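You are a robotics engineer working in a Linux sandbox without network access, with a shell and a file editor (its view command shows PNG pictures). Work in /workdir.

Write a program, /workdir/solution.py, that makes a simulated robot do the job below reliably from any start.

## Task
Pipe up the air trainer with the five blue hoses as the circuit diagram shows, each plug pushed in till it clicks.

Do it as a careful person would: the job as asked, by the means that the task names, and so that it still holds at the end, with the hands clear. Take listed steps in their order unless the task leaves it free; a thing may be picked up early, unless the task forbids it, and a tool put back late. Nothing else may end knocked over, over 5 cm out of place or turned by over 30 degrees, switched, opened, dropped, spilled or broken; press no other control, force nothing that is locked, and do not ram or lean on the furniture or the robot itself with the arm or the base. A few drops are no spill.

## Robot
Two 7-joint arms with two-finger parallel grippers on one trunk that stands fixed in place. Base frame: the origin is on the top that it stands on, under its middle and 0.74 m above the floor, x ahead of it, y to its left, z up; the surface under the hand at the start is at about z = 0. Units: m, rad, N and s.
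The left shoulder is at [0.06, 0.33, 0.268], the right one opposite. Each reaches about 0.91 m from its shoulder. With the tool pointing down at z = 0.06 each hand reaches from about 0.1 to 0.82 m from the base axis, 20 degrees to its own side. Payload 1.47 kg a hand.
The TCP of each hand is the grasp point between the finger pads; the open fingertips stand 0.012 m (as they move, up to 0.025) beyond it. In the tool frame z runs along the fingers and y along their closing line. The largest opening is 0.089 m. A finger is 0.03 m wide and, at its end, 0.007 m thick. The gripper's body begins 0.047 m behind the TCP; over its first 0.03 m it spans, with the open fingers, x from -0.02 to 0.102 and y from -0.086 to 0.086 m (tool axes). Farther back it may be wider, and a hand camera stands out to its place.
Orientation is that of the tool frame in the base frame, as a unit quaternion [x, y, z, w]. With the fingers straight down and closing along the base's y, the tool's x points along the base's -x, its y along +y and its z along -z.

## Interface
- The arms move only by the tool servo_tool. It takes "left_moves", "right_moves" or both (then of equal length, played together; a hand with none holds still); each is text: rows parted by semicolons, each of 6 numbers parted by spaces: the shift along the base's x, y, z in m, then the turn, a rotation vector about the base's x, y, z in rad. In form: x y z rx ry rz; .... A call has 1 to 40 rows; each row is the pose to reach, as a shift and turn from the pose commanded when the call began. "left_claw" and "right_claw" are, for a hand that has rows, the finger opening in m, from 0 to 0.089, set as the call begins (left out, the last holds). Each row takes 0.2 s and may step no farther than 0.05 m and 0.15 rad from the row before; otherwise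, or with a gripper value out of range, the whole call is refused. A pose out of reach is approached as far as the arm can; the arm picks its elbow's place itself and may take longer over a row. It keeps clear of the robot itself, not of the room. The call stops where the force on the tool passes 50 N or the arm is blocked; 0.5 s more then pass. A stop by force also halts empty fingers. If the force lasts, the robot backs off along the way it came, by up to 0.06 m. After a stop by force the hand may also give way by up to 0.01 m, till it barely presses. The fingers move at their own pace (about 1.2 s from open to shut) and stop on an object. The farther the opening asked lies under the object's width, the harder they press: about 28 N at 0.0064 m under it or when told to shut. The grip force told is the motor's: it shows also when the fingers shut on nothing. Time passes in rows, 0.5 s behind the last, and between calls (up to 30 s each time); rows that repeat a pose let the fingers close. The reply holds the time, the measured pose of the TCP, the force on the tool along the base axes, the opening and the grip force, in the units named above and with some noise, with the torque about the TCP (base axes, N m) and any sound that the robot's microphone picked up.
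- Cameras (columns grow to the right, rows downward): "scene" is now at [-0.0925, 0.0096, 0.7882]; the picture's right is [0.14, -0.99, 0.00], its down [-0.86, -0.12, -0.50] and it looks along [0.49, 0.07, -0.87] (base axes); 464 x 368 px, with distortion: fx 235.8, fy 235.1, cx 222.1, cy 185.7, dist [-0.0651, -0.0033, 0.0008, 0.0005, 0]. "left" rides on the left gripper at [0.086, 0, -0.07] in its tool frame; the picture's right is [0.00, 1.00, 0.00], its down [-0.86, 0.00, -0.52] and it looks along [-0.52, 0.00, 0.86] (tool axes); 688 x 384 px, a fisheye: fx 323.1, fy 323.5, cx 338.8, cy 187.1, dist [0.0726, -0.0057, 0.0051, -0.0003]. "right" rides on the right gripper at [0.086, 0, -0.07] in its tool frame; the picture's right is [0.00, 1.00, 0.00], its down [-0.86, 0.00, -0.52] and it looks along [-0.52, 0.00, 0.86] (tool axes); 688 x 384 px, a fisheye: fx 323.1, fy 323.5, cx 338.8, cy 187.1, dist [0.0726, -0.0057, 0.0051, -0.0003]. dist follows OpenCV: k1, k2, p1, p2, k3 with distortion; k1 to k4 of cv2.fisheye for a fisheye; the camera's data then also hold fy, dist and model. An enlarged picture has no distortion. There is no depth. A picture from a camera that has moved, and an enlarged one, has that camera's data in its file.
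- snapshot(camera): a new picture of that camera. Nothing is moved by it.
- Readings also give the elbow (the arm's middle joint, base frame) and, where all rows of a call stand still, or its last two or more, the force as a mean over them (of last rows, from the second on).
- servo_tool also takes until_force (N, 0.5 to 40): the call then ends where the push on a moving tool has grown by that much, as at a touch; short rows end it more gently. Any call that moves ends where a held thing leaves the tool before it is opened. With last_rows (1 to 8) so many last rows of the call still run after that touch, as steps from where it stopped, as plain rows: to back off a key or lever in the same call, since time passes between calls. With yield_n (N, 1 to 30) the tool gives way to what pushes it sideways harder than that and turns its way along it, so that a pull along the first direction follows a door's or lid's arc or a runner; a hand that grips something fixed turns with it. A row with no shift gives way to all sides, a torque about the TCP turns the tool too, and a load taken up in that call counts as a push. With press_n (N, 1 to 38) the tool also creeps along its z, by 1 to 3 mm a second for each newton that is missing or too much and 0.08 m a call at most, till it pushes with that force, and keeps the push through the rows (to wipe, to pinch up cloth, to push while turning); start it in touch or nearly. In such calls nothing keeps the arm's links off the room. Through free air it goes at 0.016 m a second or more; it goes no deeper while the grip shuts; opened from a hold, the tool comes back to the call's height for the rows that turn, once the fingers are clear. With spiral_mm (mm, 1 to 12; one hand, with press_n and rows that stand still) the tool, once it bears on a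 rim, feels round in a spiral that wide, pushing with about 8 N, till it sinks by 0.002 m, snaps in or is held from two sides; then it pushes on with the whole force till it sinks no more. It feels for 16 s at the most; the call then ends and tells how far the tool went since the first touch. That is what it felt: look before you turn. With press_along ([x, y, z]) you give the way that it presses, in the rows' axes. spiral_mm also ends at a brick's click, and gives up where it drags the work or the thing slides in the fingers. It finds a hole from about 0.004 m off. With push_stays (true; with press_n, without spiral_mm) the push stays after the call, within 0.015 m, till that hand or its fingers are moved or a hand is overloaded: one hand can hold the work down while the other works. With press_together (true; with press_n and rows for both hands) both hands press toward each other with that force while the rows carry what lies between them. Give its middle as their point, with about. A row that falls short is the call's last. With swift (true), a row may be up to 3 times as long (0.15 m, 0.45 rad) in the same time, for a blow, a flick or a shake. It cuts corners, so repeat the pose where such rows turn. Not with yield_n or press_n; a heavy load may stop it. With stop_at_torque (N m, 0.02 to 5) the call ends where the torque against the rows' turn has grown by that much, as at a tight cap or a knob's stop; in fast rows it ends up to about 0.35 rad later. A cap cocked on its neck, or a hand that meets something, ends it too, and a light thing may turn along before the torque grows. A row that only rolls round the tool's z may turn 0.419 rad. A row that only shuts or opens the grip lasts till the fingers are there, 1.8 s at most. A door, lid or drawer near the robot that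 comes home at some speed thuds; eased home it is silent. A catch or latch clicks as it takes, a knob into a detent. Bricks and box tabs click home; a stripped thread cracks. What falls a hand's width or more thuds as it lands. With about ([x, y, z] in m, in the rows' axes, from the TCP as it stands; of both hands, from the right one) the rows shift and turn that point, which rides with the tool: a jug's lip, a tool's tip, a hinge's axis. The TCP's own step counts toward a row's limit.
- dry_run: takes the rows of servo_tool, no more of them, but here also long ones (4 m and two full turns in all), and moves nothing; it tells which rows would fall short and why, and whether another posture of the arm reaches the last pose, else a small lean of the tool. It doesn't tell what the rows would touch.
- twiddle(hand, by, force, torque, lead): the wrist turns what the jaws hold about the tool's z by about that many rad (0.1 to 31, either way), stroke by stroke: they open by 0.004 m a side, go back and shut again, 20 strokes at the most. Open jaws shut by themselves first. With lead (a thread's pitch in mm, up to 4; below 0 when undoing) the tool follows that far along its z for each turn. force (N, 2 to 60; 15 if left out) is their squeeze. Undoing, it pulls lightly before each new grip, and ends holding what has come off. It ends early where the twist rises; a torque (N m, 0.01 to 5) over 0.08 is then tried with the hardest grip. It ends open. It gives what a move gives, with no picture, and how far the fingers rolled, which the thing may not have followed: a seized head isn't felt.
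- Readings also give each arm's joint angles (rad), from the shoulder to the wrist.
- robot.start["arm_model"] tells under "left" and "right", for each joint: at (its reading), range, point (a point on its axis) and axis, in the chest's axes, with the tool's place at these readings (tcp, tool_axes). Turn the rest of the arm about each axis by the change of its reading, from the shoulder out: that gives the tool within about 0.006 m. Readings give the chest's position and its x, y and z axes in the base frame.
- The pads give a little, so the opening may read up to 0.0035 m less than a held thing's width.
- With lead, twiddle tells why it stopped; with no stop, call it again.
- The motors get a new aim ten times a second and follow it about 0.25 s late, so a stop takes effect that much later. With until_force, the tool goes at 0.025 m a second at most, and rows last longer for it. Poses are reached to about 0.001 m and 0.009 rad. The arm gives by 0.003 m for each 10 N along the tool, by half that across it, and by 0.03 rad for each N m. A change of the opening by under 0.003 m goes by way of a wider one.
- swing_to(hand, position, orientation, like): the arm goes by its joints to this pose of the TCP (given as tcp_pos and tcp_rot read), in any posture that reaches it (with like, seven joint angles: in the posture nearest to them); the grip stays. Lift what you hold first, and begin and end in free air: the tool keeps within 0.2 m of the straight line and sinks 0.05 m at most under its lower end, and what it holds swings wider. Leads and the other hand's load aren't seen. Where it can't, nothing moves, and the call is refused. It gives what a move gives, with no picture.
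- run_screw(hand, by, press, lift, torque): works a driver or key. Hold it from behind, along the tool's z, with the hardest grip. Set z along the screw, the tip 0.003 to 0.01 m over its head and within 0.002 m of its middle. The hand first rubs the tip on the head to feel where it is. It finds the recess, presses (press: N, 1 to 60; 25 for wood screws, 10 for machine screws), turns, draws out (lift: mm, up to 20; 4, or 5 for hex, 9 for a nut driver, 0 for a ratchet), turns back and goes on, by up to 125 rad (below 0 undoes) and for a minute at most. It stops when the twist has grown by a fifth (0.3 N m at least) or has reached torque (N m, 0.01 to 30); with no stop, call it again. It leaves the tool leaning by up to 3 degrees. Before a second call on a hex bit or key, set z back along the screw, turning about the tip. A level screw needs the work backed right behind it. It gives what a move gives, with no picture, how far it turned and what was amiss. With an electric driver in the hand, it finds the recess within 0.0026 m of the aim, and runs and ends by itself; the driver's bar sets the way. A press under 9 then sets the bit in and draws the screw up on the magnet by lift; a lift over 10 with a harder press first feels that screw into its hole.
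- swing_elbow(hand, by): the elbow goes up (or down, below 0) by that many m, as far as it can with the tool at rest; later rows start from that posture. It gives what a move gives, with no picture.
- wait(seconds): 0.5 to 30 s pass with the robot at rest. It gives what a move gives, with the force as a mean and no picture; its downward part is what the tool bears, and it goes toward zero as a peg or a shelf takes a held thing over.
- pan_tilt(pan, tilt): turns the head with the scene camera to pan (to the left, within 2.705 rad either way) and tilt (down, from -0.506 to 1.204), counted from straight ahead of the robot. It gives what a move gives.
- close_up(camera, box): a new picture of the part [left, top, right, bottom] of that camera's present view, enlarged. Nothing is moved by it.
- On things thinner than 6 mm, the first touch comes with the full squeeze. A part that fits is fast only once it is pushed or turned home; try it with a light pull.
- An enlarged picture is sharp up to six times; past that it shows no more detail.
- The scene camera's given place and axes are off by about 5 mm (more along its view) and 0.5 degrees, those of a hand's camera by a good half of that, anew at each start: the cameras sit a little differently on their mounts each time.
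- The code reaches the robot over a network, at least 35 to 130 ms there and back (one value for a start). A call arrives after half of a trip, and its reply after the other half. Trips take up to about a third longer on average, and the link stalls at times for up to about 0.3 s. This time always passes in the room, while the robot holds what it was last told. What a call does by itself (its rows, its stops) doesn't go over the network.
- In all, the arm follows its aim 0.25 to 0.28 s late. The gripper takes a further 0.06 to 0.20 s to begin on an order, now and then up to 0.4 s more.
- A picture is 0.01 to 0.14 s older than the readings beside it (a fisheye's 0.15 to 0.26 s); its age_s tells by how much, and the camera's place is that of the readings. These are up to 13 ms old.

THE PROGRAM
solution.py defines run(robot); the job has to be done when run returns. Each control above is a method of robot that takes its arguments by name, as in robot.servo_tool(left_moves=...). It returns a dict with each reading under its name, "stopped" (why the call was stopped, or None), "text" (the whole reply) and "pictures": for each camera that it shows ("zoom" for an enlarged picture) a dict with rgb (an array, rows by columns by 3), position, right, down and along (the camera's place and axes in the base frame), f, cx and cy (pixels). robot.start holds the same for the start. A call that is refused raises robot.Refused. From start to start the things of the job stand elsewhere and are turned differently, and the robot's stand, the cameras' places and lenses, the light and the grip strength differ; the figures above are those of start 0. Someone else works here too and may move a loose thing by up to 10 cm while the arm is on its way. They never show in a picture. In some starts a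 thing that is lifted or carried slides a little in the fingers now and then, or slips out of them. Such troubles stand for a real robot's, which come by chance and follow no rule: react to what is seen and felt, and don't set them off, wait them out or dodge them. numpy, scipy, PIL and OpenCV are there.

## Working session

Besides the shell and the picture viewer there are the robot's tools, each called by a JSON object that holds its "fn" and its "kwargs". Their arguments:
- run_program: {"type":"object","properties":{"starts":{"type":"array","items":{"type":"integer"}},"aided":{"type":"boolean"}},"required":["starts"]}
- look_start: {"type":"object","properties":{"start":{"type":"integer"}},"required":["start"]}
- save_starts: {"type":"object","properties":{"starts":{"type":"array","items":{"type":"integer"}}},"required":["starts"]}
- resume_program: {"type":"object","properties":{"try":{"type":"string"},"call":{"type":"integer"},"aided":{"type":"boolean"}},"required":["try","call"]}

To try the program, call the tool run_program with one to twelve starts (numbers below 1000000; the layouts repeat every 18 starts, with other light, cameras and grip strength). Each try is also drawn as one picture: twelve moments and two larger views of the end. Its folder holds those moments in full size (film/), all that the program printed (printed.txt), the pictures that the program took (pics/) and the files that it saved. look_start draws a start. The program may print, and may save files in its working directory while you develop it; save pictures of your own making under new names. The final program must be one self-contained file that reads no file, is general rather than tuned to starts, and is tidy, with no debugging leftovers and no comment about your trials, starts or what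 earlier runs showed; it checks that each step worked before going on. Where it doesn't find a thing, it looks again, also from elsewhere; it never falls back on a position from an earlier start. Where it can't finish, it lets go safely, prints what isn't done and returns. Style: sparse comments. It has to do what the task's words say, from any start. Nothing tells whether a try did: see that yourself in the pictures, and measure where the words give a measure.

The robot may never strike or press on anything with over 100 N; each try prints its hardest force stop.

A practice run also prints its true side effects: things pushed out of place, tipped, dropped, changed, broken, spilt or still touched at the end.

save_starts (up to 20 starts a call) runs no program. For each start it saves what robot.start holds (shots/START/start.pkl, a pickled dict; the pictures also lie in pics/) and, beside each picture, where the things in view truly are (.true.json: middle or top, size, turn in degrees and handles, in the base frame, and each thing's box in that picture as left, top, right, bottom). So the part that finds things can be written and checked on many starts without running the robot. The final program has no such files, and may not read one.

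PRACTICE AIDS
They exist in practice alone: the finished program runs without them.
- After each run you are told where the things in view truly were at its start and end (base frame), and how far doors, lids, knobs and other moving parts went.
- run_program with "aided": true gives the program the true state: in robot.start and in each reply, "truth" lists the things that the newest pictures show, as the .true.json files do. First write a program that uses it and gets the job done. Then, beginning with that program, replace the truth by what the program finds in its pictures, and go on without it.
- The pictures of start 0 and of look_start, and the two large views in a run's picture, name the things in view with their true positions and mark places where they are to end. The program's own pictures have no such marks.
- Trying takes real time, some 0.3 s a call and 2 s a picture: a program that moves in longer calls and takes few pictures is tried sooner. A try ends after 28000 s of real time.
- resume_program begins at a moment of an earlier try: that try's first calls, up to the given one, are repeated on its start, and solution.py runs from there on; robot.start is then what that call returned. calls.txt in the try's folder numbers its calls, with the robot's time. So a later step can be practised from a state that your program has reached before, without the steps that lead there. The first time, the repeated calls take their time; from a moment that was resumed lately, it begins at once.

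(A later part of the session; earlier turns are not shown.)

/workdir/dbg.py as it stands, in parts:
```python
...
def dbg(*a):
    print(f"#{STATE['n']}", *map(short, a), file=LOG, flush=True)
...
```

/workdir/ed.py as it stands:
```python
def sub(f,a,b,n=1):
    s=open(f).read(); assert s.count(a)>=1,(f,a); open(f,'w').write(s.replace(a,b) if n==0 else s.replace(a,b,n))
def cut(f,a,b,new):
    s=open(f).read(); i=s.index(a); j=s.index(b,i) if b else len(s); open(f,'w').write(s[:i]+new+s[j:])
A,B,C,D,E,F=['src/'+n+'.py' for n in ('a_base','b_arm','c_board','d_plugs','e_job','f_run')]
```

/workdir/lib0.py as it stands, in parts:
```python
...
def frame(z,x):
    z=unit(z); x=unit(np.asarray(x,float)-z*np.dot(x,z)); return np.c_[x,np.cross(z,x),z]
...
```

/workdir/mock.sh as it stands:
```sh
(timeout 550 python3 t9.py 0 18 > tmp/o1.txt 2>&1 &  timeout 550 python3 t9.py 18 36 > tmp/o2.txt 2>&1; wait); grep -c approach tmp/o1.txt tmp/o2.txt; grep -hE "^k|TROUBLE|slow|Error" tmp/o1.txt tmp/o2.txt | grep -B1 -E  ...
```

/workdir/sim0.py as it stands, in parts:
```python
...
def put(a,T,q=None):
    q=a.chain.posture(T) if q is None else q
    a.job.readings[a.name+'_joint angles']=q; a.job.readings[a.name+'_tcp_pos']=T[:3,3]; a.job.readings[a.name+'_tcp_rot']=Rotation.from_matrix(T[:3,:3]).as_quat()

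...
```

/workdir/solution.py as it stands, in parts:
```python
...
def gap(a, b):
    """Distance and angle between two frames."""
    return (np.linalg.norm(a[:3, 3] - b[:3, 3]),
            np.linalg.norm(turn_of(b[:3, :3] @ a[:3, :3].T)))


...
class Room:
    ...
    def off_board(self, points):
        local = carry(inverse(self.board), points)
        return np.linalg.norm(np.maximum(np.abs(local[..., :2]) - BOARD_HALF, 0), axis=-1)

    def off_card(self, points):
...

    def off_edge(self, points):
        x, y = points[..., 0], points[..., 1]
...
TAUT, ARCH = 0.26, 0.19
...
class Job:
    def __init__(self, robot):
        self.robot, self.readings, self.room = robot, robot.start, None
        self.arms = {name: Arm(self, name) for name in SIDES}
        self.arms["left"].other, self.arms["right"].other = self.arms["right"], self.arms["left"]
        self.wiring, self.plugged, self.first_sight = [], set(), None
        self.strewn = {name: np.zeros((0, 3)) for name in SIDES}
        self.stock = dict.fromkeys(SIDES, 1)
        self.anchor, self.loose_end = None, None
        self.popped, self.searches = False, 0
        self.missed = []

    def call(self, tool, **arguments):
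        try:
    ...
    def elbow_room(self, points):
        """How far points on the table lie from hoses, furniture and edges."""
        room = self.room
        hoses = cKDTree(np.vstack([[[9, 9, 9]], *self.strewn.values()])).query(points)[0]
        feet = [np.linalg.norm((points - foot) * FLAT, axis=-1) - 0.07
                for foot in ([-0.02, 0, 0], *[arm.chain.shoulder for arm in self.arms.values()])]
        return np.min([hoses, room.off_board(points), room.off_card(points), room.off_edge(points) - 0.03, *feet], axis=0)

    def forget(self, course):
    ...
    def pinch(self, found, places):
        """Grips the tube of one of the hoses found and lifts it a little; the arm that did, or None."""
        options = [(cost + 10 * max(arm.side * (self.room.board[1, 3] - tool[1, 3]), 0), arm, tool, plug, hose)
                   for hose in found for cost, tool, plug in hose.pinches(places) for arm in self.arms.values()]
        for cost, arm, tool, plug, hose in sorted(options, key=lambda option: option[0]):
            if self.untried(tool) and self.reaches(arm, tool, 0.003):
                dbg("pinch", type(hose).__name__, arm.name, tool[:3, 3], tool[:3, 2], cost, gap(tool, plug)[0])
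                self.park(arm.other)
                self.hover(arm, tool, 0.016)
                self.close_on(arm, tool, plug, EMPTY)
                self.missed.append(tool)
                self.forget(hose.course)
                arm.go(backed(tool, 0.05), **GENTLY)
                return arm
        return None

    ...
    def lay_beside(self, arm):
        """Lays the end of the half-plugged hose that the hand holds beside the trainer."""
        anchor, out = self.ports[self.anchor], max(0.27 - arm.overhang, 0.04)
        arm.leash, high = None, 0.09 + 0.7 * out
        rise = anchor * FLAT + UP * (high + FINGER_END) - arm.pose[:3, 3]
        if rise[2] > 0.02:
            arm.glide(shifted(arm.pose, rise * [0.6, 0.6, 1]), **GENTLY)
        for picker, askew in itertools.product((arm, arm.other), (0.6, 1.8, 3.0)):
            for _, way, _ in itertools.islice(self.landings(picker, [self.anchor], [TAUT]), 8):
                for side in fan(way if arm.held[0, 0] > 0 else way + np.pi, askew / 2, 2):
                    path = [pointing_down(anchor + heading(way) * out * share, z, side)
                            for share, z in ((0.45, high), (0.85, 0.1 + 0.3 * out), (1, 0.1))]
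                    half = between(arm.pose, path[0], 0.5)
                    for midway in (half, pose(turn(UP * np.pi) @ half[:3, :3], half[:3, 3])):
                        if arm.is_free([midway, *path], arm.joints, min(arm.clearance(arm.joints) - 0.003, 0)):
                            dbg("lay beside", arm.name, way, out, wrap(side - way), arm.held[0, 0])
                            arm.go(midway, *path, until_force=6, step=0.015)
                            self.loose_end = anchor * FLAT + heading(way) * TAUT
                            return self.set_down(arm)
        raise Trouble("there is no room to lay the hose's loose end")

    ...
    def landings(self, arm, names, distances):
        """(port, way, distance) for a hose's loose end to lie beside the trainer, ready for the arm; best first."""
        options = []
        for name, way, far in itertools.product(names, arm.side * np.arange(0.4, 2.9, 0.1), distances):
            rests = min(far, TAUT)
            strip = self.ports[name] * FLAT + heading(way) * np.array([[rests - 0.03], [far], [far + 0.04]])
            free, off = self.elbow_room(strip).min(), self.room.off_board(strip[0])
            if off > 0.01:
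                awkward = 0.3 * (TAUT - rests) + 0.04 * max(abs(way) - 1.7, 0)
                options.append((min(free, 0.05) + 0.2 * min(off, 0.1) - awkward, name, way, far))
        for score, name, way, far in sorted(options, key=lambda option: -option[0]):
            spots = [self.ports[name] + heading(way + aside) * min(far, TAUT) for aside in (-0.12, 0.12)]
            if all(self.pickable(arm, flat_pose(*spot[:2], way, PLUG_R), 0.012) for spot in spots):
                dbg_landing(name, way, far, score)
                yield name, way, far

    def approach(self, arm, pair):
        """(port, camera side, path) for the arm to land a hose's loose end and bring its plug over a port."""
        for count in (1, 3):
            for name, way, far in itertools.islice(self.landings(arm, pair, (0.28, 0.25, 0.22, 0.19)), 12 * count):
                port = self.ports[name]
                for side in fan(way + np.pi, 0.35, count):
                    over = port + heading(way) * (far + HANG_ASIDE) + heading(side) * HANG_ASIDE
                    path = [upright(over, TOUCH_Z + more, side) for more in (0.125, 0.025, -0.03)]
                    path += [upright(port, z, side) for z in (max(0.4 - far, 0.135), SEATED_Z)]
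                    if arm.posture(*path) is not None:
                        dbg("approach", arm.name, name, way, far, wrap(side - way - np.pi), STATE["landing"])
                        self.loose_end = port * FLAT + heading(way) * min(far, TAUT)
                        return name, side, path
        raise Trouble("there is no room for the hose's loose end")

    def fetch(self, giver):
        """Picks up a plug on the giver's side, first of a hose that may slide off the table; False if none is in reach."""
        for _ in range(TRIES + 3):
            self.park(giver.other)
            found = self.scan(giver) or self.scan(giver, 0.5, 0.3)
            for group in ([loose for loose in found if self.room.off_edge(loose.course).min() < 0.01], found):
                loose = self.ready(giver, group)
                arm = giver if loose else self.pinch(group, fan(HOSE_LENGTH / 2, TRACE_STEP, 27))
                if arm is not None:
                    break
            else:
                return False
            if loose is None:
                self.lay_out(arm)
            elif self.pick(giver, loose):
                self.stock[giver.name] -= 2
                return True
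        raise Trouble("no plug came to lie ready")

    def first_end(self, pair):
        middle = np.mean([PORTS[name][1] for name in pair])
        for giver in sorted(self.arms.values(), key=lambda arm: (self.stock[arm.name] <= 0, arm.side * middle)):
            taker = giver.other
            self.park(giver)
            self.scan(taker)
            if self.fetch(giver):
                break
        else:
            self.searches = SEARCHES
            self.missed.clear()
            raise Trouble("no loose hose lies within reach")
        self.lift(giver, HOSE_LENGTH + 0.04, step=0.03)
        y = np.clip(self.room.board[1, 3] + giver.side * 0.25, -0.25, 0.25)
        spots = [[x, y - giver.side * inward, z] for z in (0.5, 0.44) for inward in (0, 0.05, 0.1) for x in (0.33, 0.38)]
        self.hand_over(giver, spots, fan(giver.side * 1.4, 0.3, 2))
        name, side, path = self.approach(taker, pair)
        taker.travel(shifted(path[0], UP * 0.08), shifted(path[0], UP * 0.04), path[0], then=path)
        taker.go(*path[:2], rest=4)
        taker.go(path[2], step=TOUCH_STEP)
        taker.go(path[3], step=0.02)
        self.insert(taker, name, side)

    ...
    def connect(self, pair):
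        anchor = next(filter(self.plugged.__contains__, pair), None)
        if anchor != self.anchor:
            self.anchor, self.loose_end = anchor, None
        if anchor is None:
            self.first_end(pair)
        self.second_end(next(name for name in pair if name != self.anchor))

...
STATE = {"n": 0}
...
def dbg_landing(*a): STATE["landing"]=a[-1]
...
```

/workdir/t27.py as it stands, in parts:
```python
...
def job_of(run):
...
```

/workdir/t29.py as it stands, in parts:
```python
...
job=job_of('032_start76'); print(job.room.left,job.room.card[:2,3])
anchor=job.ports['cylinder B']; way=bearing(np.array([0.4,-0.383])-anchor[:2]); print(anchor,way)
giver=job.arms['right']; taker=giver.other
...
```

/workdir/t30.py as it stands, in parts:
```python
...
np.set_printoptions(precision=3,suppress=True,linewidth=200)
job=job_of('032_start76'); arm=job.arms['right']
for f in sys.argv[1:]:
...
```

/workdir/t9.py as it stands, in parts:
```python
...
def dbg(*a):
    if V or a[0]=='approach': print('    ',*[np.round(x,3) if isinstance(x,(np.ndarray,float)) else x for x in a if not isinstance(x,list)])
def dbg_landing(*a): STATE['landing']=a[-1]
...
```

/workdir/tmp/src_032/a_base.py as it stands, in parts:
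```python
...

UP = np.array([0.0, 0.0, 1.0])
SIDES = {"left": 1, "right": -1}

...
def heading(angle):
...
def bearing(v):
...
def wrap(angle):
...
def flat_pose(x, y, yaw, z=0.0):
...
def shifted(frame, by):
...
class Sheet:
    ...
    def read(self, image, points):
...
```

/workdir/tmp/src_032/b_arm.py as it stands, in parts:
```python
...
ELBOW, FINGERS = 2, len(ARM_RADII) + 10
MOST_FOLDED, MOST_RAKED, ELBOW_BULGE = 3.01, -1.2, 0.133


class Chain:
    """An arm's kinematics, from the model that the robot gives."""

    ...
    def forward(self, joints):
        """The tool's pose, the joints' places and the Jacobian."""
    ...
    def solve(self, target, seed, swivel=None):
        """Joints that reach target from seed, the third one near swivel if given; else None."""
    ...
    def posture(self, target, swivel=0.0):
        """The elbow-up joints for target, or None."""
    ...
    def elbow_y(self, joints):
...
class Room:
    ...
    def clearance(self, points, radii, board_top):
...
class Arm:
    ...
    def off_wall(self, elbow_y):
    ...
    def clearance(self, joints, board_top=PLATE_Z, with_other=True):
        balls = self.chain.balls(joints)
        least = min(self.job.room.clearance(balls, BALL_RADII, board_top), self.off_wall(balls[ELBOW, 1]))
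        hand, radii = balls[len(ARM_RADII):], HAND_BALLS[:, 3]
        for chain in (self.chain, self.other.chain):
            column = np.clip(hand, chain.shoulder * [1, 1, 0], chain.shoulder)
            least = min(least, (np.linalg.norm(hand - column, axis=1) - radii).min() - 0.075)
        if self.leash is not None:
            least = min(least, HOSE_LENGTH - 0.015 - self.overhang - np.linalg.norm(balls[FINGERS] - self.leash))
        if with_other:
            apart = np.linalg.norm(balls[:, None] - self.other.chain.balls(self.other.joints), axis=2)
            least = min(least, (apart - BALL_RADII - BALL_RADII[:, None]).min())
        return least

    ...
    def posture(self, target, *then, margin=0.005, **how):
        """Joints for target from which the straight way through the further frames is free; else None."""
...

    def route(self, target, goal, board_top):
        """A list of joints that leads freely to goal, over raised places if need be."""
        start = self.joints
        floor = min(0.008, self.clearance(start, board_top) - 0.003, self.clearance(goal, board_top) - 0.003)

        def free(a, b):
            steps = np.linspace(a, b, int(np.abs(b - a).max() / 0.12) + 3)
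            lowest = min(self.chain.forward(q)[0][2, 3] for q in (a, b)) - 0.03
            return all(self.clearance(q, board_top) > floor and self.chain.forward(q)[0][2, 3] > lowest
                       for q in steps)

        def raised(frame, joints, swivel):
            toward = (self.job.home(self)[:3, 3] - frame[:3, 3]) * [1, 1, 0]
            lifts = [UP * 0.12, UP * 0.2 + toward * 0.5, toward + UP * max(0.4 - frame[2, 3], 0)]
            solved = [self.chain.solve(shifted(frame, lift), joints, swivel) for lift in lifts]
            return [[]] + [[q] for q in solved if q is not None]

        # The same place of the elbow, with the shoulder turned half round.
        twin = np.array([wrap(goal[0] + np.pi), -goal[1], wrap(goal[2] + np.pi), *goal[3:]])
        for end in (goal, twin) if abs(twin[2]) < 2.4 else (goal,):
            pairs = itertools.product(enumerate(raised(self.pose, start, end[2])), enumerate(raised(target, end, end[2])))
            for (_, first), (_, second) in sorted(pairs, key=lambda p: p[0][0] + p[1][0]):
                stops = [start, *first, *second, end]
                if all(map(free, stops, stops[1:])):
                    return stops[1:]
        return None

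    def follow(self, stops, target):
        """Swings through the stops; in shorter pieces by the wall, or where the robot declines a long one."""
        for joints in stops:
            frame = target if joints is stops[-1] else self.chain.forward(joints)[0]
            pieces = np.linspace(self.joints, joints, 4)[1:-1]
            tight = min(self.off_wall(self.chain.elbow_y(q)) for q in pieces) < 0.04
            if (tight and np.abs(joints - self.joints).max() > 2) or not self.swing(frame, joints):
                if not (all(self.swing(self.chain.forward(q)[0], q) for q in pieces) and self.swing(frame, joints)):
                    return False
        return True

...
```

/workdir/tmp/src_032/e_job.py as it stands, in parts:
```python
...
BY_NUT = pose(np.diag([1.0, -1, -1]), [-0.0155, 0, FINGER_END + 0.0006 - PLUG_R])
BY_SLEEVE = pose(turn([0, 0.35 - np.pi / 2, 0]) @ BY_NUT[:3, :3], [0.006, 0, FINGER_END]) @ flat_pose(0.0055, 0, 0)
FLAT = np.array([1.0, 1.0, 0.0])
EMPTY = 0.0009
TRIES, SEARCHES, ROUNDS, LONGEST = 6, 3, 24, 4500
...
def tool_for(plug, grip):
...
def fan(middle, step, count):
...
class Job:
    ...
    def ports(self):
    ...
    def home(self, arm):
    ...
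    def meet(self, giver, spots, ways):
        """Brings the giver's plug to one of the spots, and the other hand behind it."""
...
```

```bash
cd /workdir; cp -r src tmp/src_032b 2>/dev/null; cat > t31.py <<'EOF'
__name__='x'
exec(open('t27.py').read())
np.set_printoptions(precision=3,suppress=True,linewidth=200)
def sw(self,t,q):
    print('   swing',self.name,t[:3,3],q,np.array([self.off_wall(self.chain.elbow_y(x)) for x in np.linspace(self.joints,q,7)]))
    put(self,t,q); return True
Arm.swing=sw
for p in ([0.396,-0.404],[0.401,-0.383],[0.42,-0.396]):
    job=job_of('032_start76')
    anchor=job.ports['cylinder B']; way=bearing(np.array(p)-anchor[:2])
    giver=job.arms['right']; taker=giver.other
    T=tool_for(flat_pose(*p,-1.2,0.12),BY_NUT); put(giver,T,giver.posture(T,margin=0))
    giver.held=BY_NUT; giver.leash=anchor+UP*0.04
    print('taker home',taker.joints, taker.off_wall(taker.chain.elbow_y(taker.joints)))
    spots = [anchor * FLAT + heading(way) * out + UP * 0.22 for out in (0.18, 0.14, 0.1)]
    t=time.time()
    try:
        job.meet(giver, spots, fan(way, 0.3, 3)); print('ok')
    except Trouble as e: print(e)
    print(time.time()-t)
EOF
python3 t31.py
```

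```text
taker home [-0.119 -0.758  0.082  2.169  0.057  1.728 -1.621] 0.0327702252223005
   swing right [ 0.38  -0.272  0.229] [-0.151 -0.415 -0.002  2.487  0.525  1.265  1.09 ] [0.663 0.661 0.66  0.66  0.659 0.659 0.659]
   swing right [ 0.378 -0.311  0.229] [-0.281 -0.518 -0.002  2.579  0.559  1.198  1.232] [0.659 0.656 0.654 0.651 0.648 0.645 0.642]
   swing right [ 0.374 -0.271  0.229] [-0.148 -0.576 -0.003  2.63   0.577  1.139  1.343] [0.642 0.643 0.645 0.646 0.648 0.65  0.652]
   swing right [ 0.392 -0.31   0.229] [-0.222 -0.234 -0.002  2.302  0.415  1.416  0.794] [0.652 0.653 0.655 0.657 0.659 0.662 0.666]
   swing right [ 0.387 -0.27   0.229] [-0.118 -0.275 -0.002  2.348  0.45   1.375  0.876] [0.666 0.665 0.665 0.665 0.665 0.666 0.666]
   swing right [ 0.372 -0.309  0.229] [-0.25  -0.689 -0.003  2.72   0.585  1.062  1.522] [0.666 0.662 0.658 0.653 0.647 0.64  0.633]
   swing right [ 0.367 -0.269  0.229] [-0.095 -0.749 -0.003  2.768  0.579  0.994  1.665] [0.633 0.636 0.64  0.643 0.646 0.65  0.654]
   swing right [ 0.397 -0.306  0.229] [-0.156 -0.126 -0.002  2.182  0.325  1.504  0.605] [0.654 0.655 0.657 0.66  0.663 0.667 0.672]
   swing right [ 0.393 -0.266  0.229] [-0.06  -0.158 -0.002  2.219  0.363  1.469  0.683] [0.672 0.671 0.671 0.67  0.67  0.67  0.67 ]
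   swing right [ 0.366 -0.305  0.229] [-0.163 -0.864 -0.005  2.85   0.535  0.91   1.906] [0.67  0.667 0.663 0.658 0.653 0.646 0.639]
   swing left [0.3   0.322 0.6  ] [ 0.023 -0.319  0.005  1.169  0.002  2.292 -1.541] [0.033 0.027 0.021 0.016 0.013 0.01  0.008]
   swing left [ 0.432 -0.239  0.291] [ 0.759  0.763  0.001  0.915  0.702  1.504 -1.657] [0.008 0.011 0.026 0.053 0.089 0.131 0.175]
ok
2.8731701374053955
taker home [-0.119 -0.758  0.082  2.169  0.057  1.728 -1.621] 0.0327702252223005
   swing right [ 0.384 -0.271  0.229] [-0.146 -0.388 -0.002  2.463  0.519  1.274  1.067] [0.664 0.663 0.663 0.662 0.661 0.661 0.66 ]
   swing right [ 0.383 -0.311  0.229] [-0.274 -0.486 -0.003  2.553  0.555  1.203  1.208] [0.66  0.658 0.656 0.653 0.651 0.648 0.645]
   swing right [ 0.377 -0.271  0.229] [-0.147 -0.546 -0.003  2.607  0.575  1.148  1.314] [0.645 0.646 0.647 0.649 0.65  0.652 0.654]
   swing right [ 0.397 -0.309  0.229] [-0.212 -0.207 -0.001  2.275  0.407  1.424  0.777] [0.654 0.655 0.657 0.659 0.661 0.664 0.667]
   swing right [ 0.391 -0.269  0.229] [-0.11  -0.251 -0.002  2.324  0.442  1.384  0.857] [0.667 0.667 0.667 0.667 0.667 0.667 0.667]
   swing right [ 0.377 -0.309  0.229] [-0.249 -0.653 -0.003  2.695  0.587  1.068  1.49 ] [0.667 0.664 0.66  0.655 0.649 0.643 0.636]
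   swing right [ 0.371 -0.269  0.229] [-0.098 -0.716 -0.004  2.746  0.584  1.003  1.627] [0.636 0.638 0.641 0.644 0.648 0.651 0.654]
   swing right [ 0.402 -0.305  0.229] [-0.145 -0.103 -0.002  2.156  0.316  1.512  0.588] [0.654 0.656 0.658 0.661 0.664 0.668 0.672]
   swing right [ 0.396 -0.265  0.229] [-0.051 -0.137 -0.002  2.196  0.354  1.478  0.664] [0.672 0.672 0.671 0.671 0.671 0.67  0.67 ]
   swing right [ 0.371 -0.305  0.229] [-0.167 -0.825 -0.004  2.827  0.548  0.913  1.86 ] [0.67  0.668 0.664 0.66  0.654 0.647 0.639]
   swing left [0.3   0.322 0.6  ] [ 0.024 -0.319  0.005  1.169  0.002  2.292 -1.541] [0.033 0.026 0.021 0.016 0.013 0.01  0.008]
   swing left [ 0.435 -0.237  0.291] [ 0.757  0.734  0.001  0.964  0.704  1.469 -1.648] [0.008 0.011 0.026 0.052 0.087 0.128 0.171]
ok
2.823579788208008
taker home [-0.119 -0.758  0.082  2.169  0.057  1.728 -1.621] 0.0327702252223005
   swing right [ 0.392 -0.27   0.229] [-0.133 -0.333 -0.003  2.413  0.506  1.294  1.021] [0.668 0.667 0.666 0.665 0.664 0.664 0.663]
   swing right [ 0.394 -0.309  0.229] [-0.26  -0.419 -0.002  2.497  0.547  1.218  1.16 ] [0.663 0.662 0.66  0.658 0.656 0.653 0.651]
   swing right [ 0.385 -0.27   0.229] [-0.142 -0.485 -0.002  2.557  0.568  1.168  1.257] [0.651 0.652 0.652 0.653 0.654 0.655 0.656]
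   swing right [ 0.407 -0.306  0.229] [-0.19  -0.153 -0.001  2.218  0.391  1.442  0.741] [0.656 0.658 0.66  0.662 0.665 0.668 0.671]
   swing right [ 0.399 -0.267  0.229] [-0.094 -0.202 -0.001  2.273  0.425  1.403  0.816] [0.671 0.67  0.67  0.669 0.669 0.669 0.669]
   swing right [ 0.387 -0.308  0.229] [-0.242 -0.58  -0.003  2.642  0.59   1.081  1.426] [0.669 0.666 0.663 0.659 0.654 0.648 0.641]
   swing right [ 0.379 -0.268  0.229] [-0.105 -0.65  -0.003  2.699  0.592  1.023  1.55 ] [0.641 0.643 0.645 0.648 0.65  0.652 0.655]
   swing right [ 0.413 -0.302  0.229] [-0.122 -0.053 -0.002  2.1    0.298  1.53   0.553] [0.655 0.658 0.66  0.663 0.667 0.67  0.674]
   swing right [ 0.404 -0.263  0.229] [-0.033 -0.093 -0.002  2.148  0.335  1.497  0.626] [0.674 0.673 0.672 0.672 0.671 0.671 0.67 ]
   swing right [ 0.381 -0.304  0.229] [-0.173 -0.746 -0.003  2.778  0.572  0.923  1.771] [0.67  0.669 0.666 0.662 0.656 0.65  0.642]
   swing left [0.3   0.322 0.6  ] [ 0.027 -0.319  0.003  1.169  0.001  2.292 -1.54 ] [0.033 0.026 0.021 0.016 0.012 0.01  0.008]
   swing left [ 0.44  -0.232  0.291] [ 0.752  0.678 -0.     1.059  0.711  1.4   -1.628] [0.008 0.01  0.024 0.049 0.082 0.121 0.163]
ok
2.890244960784912
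```

```bash
cd /workdir; python3 - <<'EOF'
exec(open('ed.py').read())
cut(B,'    def route(self, target, goal, board_top):','    def follow(self, stops','''    def route(self, target, goal, board_top):
        """A list of joints that leads freely to goal, over raised places or by a detour if need be; else None."""
        start = self.joints
        floor = min(0.008, self.clearance(start, board_top) - 0.003, self.clearance(goal, board_top) - 0.003)

        def height(joints):
            return self.chain.forward(joints)[0][2, 3]

        def free(a, b):
            lowest = min(height(a), height(b)) - 0.03
            return all(self.clearance(q, board_top) > floor and height(q) > lowest
                       for q in np.linspace(a, b, int(np.abs(b - a).max() / 0.12) + 3))

        def raised(frame, joints, swivel):
            toward = (self.job.home(self)[:3, 3] - frame[:3, 3]) * FLAT
            lifts = [UP * 0.12, UP * 0.2 + toward * 0.5, toward + UP * max(0.4 - frame[2, 3], 0)]
            solved = [self.chain.solve(shifted(frame, lift), joints, swivel) for lift in lifts]
            return enumerate([[]] + [[q] for q in solved if q is not None])

        # The same place of the elbow, with the shoulder turned half round.
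        twin = np.array([wrap(goal[0] + np.pi), -goal[1], wrap(goal[2] + np.pi), *goal[3:]])
        for end in (goal, twin) if abs(twin[2]) < 2.4 else (goal,):
            pairs = itertools.product(raised(self.pose, start, end[2]), raised(target, end, end[2]))
            for (_, first), (_, second) in sorted(pairs, key=lambda pair: pair[0][0] + pair[1][0]):
                stops = [start, *first, *second, end]
                if all(map(free, stops, stops[1:])):
                    return stops[1:]
        for via in np.clip(start + (goal - start) * DETOURS[0] + DETOURS[1], *self.chain.limits.T):
            fit = height(via) > max(height(start), height(goal)) and self.clearance(via, board_top) > floor + 0.005
            if fit and free(start, via) and free(via, goal):
                dbg("DETOUR", self.name, start, via, goal)
                return [via, goal]
        return None

''')
sub(B,'MOST_FOLDED, MOST_RAKED, ELBOW_BULGE = 3.01, -1.2, 0.133\n','''MOST_FOLDED, MOST_RAKED, ELBOW_BULGE = 3.01, -1.2, 0.133

# Places to try between two postures: each joint's share of its way, and a step aside from there.
DETOURS = np.random.default_rng(0).uniform([[[0]], [[-0.3]]], [[[1]], [[0.3]]], (2, 200, 7))
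''')
sub(A,'UP = np.array([0.0, 0.0, 1.0])\n','UP, FLAT = np.array([0.0, 0.0, 1.0]), np.array([1.0, 1.0, 0.0])\n')
sub(E,'FLAT = np.array([1.0, 1.0, 0.0])\n','')
sub(B,'chain.shoulder * [1, 1, 0]','chain.shoulder * FLAT')
EOF
python3 t31.py
```

```text
taker home [-0.119 -0.758  0.082  2.169  0.057  1.728 -1.621] 0.0327702252223005
   swing right [ 0.38  -0.272  0.229] [-0.151 -0.415 -0.002  2.487  0.525  1.265  1.09 ] [0.663 0.661 0.66  0.66  0.659 0.659 0.659]
   swing left [0.579 0.144 0.462] [ 0.079 -0.328  0.227  2.145  0.504  0.407 -1.484] [0.033 0.027 0.023 0.019 0.017 0.017 0.017]
   swing left [ 0.37  -0.179  0.291] [ 0.972  0.031 -0.001  2.069  0.678  0.498 -0.998] [0.017 0.012 0.013 0.018 0.029 0.043 0.06 ]
ok
0.4220128059387207
taker home [-0.119 -0.758  0.082  2.169  0.057  1.728 -1.621] 0.0327702252223005
   swing right [ 0.384 -0.271  0.229] [-0.146 -0.388 -0.002  2.463  0.519  1.274  1.067] [0.664 0.663 0.663 0.662 0.661 0.661 0.66 ]
   swing left [0.581 0.146 0.467] [ 0.08  -0.33   0.227  2.146  0.496  0.384 -1.457] [0.033 0.027 0.023 0.019 0.017 0.017 0.017]
   swing left [ 0.37  -0.179  0.291] [ 0.979  0.028 -0.001  2.078  0.656  0.472 -0.951] [0.017 0.012 0.013 0.018 0.028 0.042 0.059]
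ok
0.41116952896118164
taker home [-0.119 -0.758  0.082  2.169  0.057  1.728 -1.621] 0.0327702252223005
   swing right [ 0.392 -0.27   0.229] [-0.133 -0.333 -0.003  2.413  0.506  1.294  1.021] [0.668 0.667 0.666 0.665 0.664 0.664 0.663]
   swing left [0.584 0.149 0.478] [ 0.082 -0.334  0.227  2.149  0.473  0.337 -1.396] [0.033 0.027 0.023 0.019 0.017 0.016 0.017]
   swing left [ 0.372 -0.179  0.291] [ 0.991  0.022 -0.001  2.098  0.599  0.421 -0.841] [0.017 0.012 0.012 0.017 0.027 0.041 0.058]
ok
0.47147583961486816
```

```bash
cd /workdir; sed -i "s/if V or a\[0\]=='approach':/if V or a[0] in ('approach','DETOUR'):/" t9.py; bash mock.sh; grep -h -E "^k|DETOUR" tmp/o[12].txt | grep -B1 DETOUR | cut -c1-220 | head -40
```

```text
tmp/o1.txt:89
tmp/o2.txt:90
k 7 0.58 [0.197 0.004] 0.18
  TROUBLE wall [np.float64(-0.004032098229764136), 'connect first_end insert let_go']
k 8 0.57 [ 0.165 -0.035] 0.32
  TROUBLE ('supply P2', 'button valve P') there is no room for the hose's loose end
  slow 46
  slow 11
--
k 22 0.49 [ 0.312 -0.142] -0.21
  TROUBLE ('cylinder B', 'main valve B') unreachable connect:691 second_end:683 insert:538 let_go:389 mv2:36[ 0.373 -0.226  0.3  ][ 0.95  0.9  -0.    1.13  0.31  1.31  0.93]
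--
k 25 0.47 [ 0.278 -0.151] 0.1
  TROUBLE ('cylinder B', 'main valve B') unreachable connect:691 second_end:683 insert:538 let_go:389 mv2:36[ 0.292 -0.265  0.3  ][1.09 0.85 0.   1.22 0.34 1.23 1.05]
--
k 35 0.48 [ 0.225 -0.077] -0.12
  TROUBLE wall [np.float64(-0.0034901687149186955), 'connect first_end insert let_go']
1 0.25/-0.0 1 0.25/0.0 8 0.28/-0.0 1 0.28/-0.35 163 0.28/0.0 4 0.28/0.35 1 0.28/0.7
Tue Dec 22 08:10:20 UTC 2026
k 25 0.47 [ 0.278 -0.151] 0.1
     DETOUR left [-0.109 -0.758  0.082  2.17   0.057  1.728 -1.611] [-0.242 -0.371  0.277  1.523  0.418  1.296 -0.807] [ 1.013e+00 -2.400e-02 -1.000e-03  1.368e+00  2.710e-01  1.149e+00
     DETOUR left [-0.109 -0.758  0.082  2.17   0.057  1.728 -1.611] [-0.242 -0.371  0.277  1.523  0.418  1.296 -0.807] [ 1.013e+00 -2.400e-02 -1.000e-03  1.368e+00  2.710e-01  1.149e+00
     DETOUR left [-0.109 -0.758  0.082  2.17   0.057  1.728 -1.611] [-0.242 -0.371  0.277  1.523  0.418  1.296 -0.807] [ 1.013e+00 -2.400e-02 -1.000e-03  1.368e+00  2.710e-01  1.149e+00
     DETOUR left [-0.803  0.174  2.056  2.263 -0.522  1.161 -0.912] [ 0.017 -0.451  0.834  2.155 -0.251  0.644 -1.141] [ 0.017 -0.624  0.438  2.711  0.591  0.77  -0.833]
     DETOUR left [-0.109 -0.758  0.082  2.17   0.057  1.728 -1.611] [ 0.116 -0.297  0.227  2.147  0.17   0.219 -0.797] [ 1.177e+00  7.600e-02 -1.000e-03  2.079e+00 -1.680e-01  2.910e-01
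     DETOUR left [-0.109 -0.758  0.082  2.17   0.057  1.728 -1.611] [-0.24  -0.3    0.279  1.76   0.748  1.01  -1.213] [ 1.031  0.195  0.002  1.869  0.64   0.526 -0.954]
--
k 29 0.46 [ 0.28  -0.131] 0.13
     DETOUR left [-0.233 -0.77   0.163  2.168  0.115  1.736 -1.667] [ 0.178 -0.086  0.209  1.037  0.111  1.727 -0.947] [ 9.200e-01  8.600e-02 -1.000e-03  1.230e+00  3.260e-01  1.201e+00
     DETOUR left [-0.522  0.268  1.878  2.366 -0.592  1.158 -0.622] [-0.281 -0.188  0.661  2.102 -0.63   1.06  -0.805] [-0.023 -0.687  0.543  2.628  0.46   1.013 -0.556]
     DETOUR left [-0.233 -0.77   0.163  2.168  0.115  1.736 -1.667] [ 0.178 -0.086  0.209  1.037  0.111  1.727 -0.947] [ 9.200e-01  8.600e-02 -1.000e-03  1.230e+00  3.260e-01  1.201e+00
     DETOUR left [-0.233 -0.77   0.163  2.168  0.115  1.736 -1.667] [ 0.178 -0.086  0.209  1.037  0.111  1.727 -0.947] [ 9.200e-01  8.600e-02 -1.000e-03  1.230e+00  3.260e-01  1.201e+00
     DETOUR left [-0.035 -0.668  0.431  2.734  0.614  0.809 -0.902] [ 0.014 -0.113  0.307  2.098  0.177  0.713 -0.783] [ 0.356  0.131 -0.     2.268  0.     0.743  0.984]
     DETOUR left [-0.233 -0.77   0.163  2.168  0.115  1.736 -1.667] [-1.000e-03 -2.400e-01  2.520e-01  2.122e+00  4.610e-01  3.170e-01
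     DETOUR left [-0.233 -0.77   0.163  2.168  0.115  1.736 -1.667] [-0.011 -0.266  0.252  2.128  0.487  0.337 -1.376] [ 1.030e+00  1.290e-01  1.000e-03  1.976e+00  5.480e-01  4.210e-01
```

```bash
cd /workdir; python3 - <<'EOF'
exec(open('ed.py').read())
sub(E,'''        self.missed = []

    def call''','''        self.missed, self.relaid = [], []

    def call''')
sub(E,'''                            self.loose_end = anchor * FLAT + heading(way) * TAUT
''','''                            self.loose_end = anchor * FLAT + heading(way) * TAUT
                            self.relaid.append(way)
''')
sub(E,'''                awkward = 0.3 * (TAUT - rests) + 0.04 * max(abs(way) - 1.7, 0)
''','''                in_vain = sum(abs(way - other) < 0.25 for other in self.relaid)
                awkward = 0.3 * (TAUT - rests) + 0.04 * max(abs(way) - 1.7, 0) + 0.015 * in_vain
''')
sub(E,'''        if anchor != self.anchor:
            self.anchor, self.loose_end = anchor, None
        if anchor is None:
''','''        if anchor is None or anchor != self.anchor:
            self.anchor, self.loose_end, self.relaid = anchor, None, []
        if anchor is None:
''')
EOF
cat > clean.sh <<'EOF'
#!/bin/bash
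cat src/[a-f]_*.py | grep -vE '^\s*dbg\w*\(' > solution.py && python3 -m py_compile solution.py
grep -n -E "dbg|STATE" solution.py
awk 'length > 120 {print FILENAME": "FNR": "length}' solution.py
python3 -m pyflakes solution.py 2>/dev/null
wc -l solution.py
EOF
chmod +x clean.sh; ./clean.sh; python3 -c "import pyflakes" ; python3 - <<'EOF'
import ast,re,collections
s=open('/workdir/solution.py').read()
t=ast.parse(s)
names=collections.Counter(re.findall(r'[A-Za-z_]\w*',s))
for n in ast.walk(t):
    if isinstance(n,(ast.FunctionDef,ast.ClassDef)) and names[n.name]<2: print('unused def',n.name)
for n in t.body:
    if isinstance(n,ast.Assign):
        for x in ast.walk(n.targets[0]):
            if isinstance(x,ast.Name) and names[x.id]<2: print('unused const',x.id)
for f in ast.walk(t):
    if isinstance(f,ast.FunctionDef):
        st={x.id for x in ast.walk(f) if isinstance(x,ast.Name) and isinstance(x.ctx,ast.Store)}|{a.arg for a in f.args.args+f.args.kwonlyargs}
        ld={x.id for x in ast.walk(f) if isinstance(x,ast.Name) and isinstance(x.ctx,ast.Load)}
        u=st-ld-{'_','self'}
        if u: print('unused local',f.name,u)
at=collections.Counter(x.attr for x in ast.walk(t) if isinstance(x,ast.Attribute) and isinstance(x.ctx,ast.Load))
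print({x.attr for x in ast.walk(t) if isinstance(x,ast.Attribute) and isinstance(x.ctx,ast.Store) and at[x.attr]==0})
EOF
```

```text
solution.py: 1294: 122
solution.py: 1564: 123
solution.py: 1596: 121
1756 solution.py
unused local landings {'score'}
set()Traceback (most recent call last):
  File "<string>", line 1, in <module>
    import pyflakes
ModuleNotFoundError: No module named 'pyflakes'
```

```bash
cd /workdir; python3 - <<'EOF'
exec(open('ed.py').read())
sub(E,'''        for score, name, way, far in sorted(options, key=lambda option: -option[0]):''','''        for _, name, way, far in sorted(options, key=lambda option: -option[0]):''')
sub(E,"                dbg_landing(name, way, far, score)\n","")
sub(E,', wrap(side - way - np.pi), STATE["landing"])',', wrap(side - way - np.pi))')
sub(E,'        for cost, arm, tool, plug, hose in sorted(options','        for _, arm, tool, plug, hose in sorted(options')
sub(E,'tool[:3, 2], cost, gap(tool, plug)[0])','tool[:3, 2], gap(tool, plug)[0])')
sub(E,'''        return np.min([hoses, room.off_board(points), room.off_card(points), room.off_edge(points) - 0.03, *feet], axis=0)
''','''        furniture = [room.off_board(points), room.off_card(points), room.off_edge(points) - 0.03]
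        return np.min([hoses, *furniture, *feet], axis=0)
''')
sub(E,'''"""Picks up a plug on the giver's side, first of a hose that may slide off the table; False if none is in reach."""''','''"""Picks up a plug on the giver's side, first of a hose by the table's edge; False if none is in reach."""''')
sub(E,'''        spots = [[x, y - giver.side * inward, z] for z in (0.5, 0.44) for inward in (0, 0.05, 0.1) for x in (0.33, 0.38)]
''','''        spots = [[x, y - giver.side * inward, z]
                 for z in (0.5, 0.44) for inward in (0, 0.05, 0.1) for x in (0.33, 0.38)]
''')
EOF
./clean.sh; python3 -m pycodestyle --version; python3 - <<'EOF'
L=open('/workdir/solution.py').read().split('\n')
for i,l in enumerate(L):
    if l!=l.rstrip(): print('trail',i+1)
    if l.startswith(('def ','class ','# ----')):
        j=i-1
        n=0
        while L[j]=='' : n+=1; j-=1
        if n!=2 and not L[j].startswith('#'): print('blank',i+1,n,l)
    if l=='' and L[i-1]=='' and L[i-2]=='': print('3 blank',i+1)
print(repr(L[-3:]))
EOF
grep -n "^\s*#" solution.py
```

```text
1758 solution.py
['    else:', '        print("All five hoses have clicked in at both ends.")', '']
21:# The trainer, in its own frame: x away from the operator, y to the left.
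37:# A plug's frame has its origin between sleeve and nut, and x toward the tip.
55:# ---------------------------------------------------------------- geometry
215:# ---------------------------------------------------------------- arms
228:# Places to try between two postures: each joint's share of its way, and a step aside from there.
532:        # The same place of the elbow, with the shoulder turned half round.
578:# ---------------------------------------------------------------- table, trainer and diagram
752:# ---------------------------------------------------------------- plugs and hoses
890:# ---------------------------------------------------------------- hoses in space
1007:# ---------------------------------------------------------------- the job
1009:# The plug in the tool's frame: across the fingers by its nut, or sticking out of them by its sleeve.
1015:# A hose held by its upright plug: how far aside its other end hangs, and at what height that meets the table.
1016:# Lowered slowly, the end brushes the table and stops swinging.
1024:# A hand's views of the trainer: the aim (ahead, outward), the camera's place from there, and the picture's top.
1163:    # -------- looking round
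1304:    # -------- handling
1487:            # The taker follows the plug only as far as leaves room for the giver's hand.
1714:        # From the near left on, so that the arcs of earlier hoses are out of the way of later ones.
python3.13: No module named pycodestyle
```

```bash
cd /workdir; (timeout 200 python3 t9.py 3 6 2>&1 | tail -20) ; cp -r src tmp/src_033; cp solution.py tmp/solution_033.py
```

```text
k 3 0.62 [0.341 0.058] 0.12
     approach left supply P2 0.8 0.28 0.0
     approach left main valve X 1.6 0.28 0.0
     approach left supply P1 0.6 0.28 0.0
     approach right main valve A -1.2 0.28 0.0
     approach right cylinder B -1.4 0.28 0.0
k 4 0.49 [ 0.284 -0.071] 0.25
     approach left supply P2 0.9 0.28 0.35
     approach left main valve X 1.4 0.28 0.0
     approach left supply P1 0.5 0.28 0.0
     approach right main valve A -1.3 0.28 0.0
     approach right cylinder B -1.5 0.28 0.0
k 5 0.57 [ 0.249 -0.015] 0.11
     approach left supply P2 0.8 0.28 0.0
     approach left main valve X 1.2 0.28 -0.0
     approach left supply P1 0.8 0.28 0.0
     approach right main valve A -1.0 0.28 0.0
     approach right cylinder B -1.1 0.28 0.0
```

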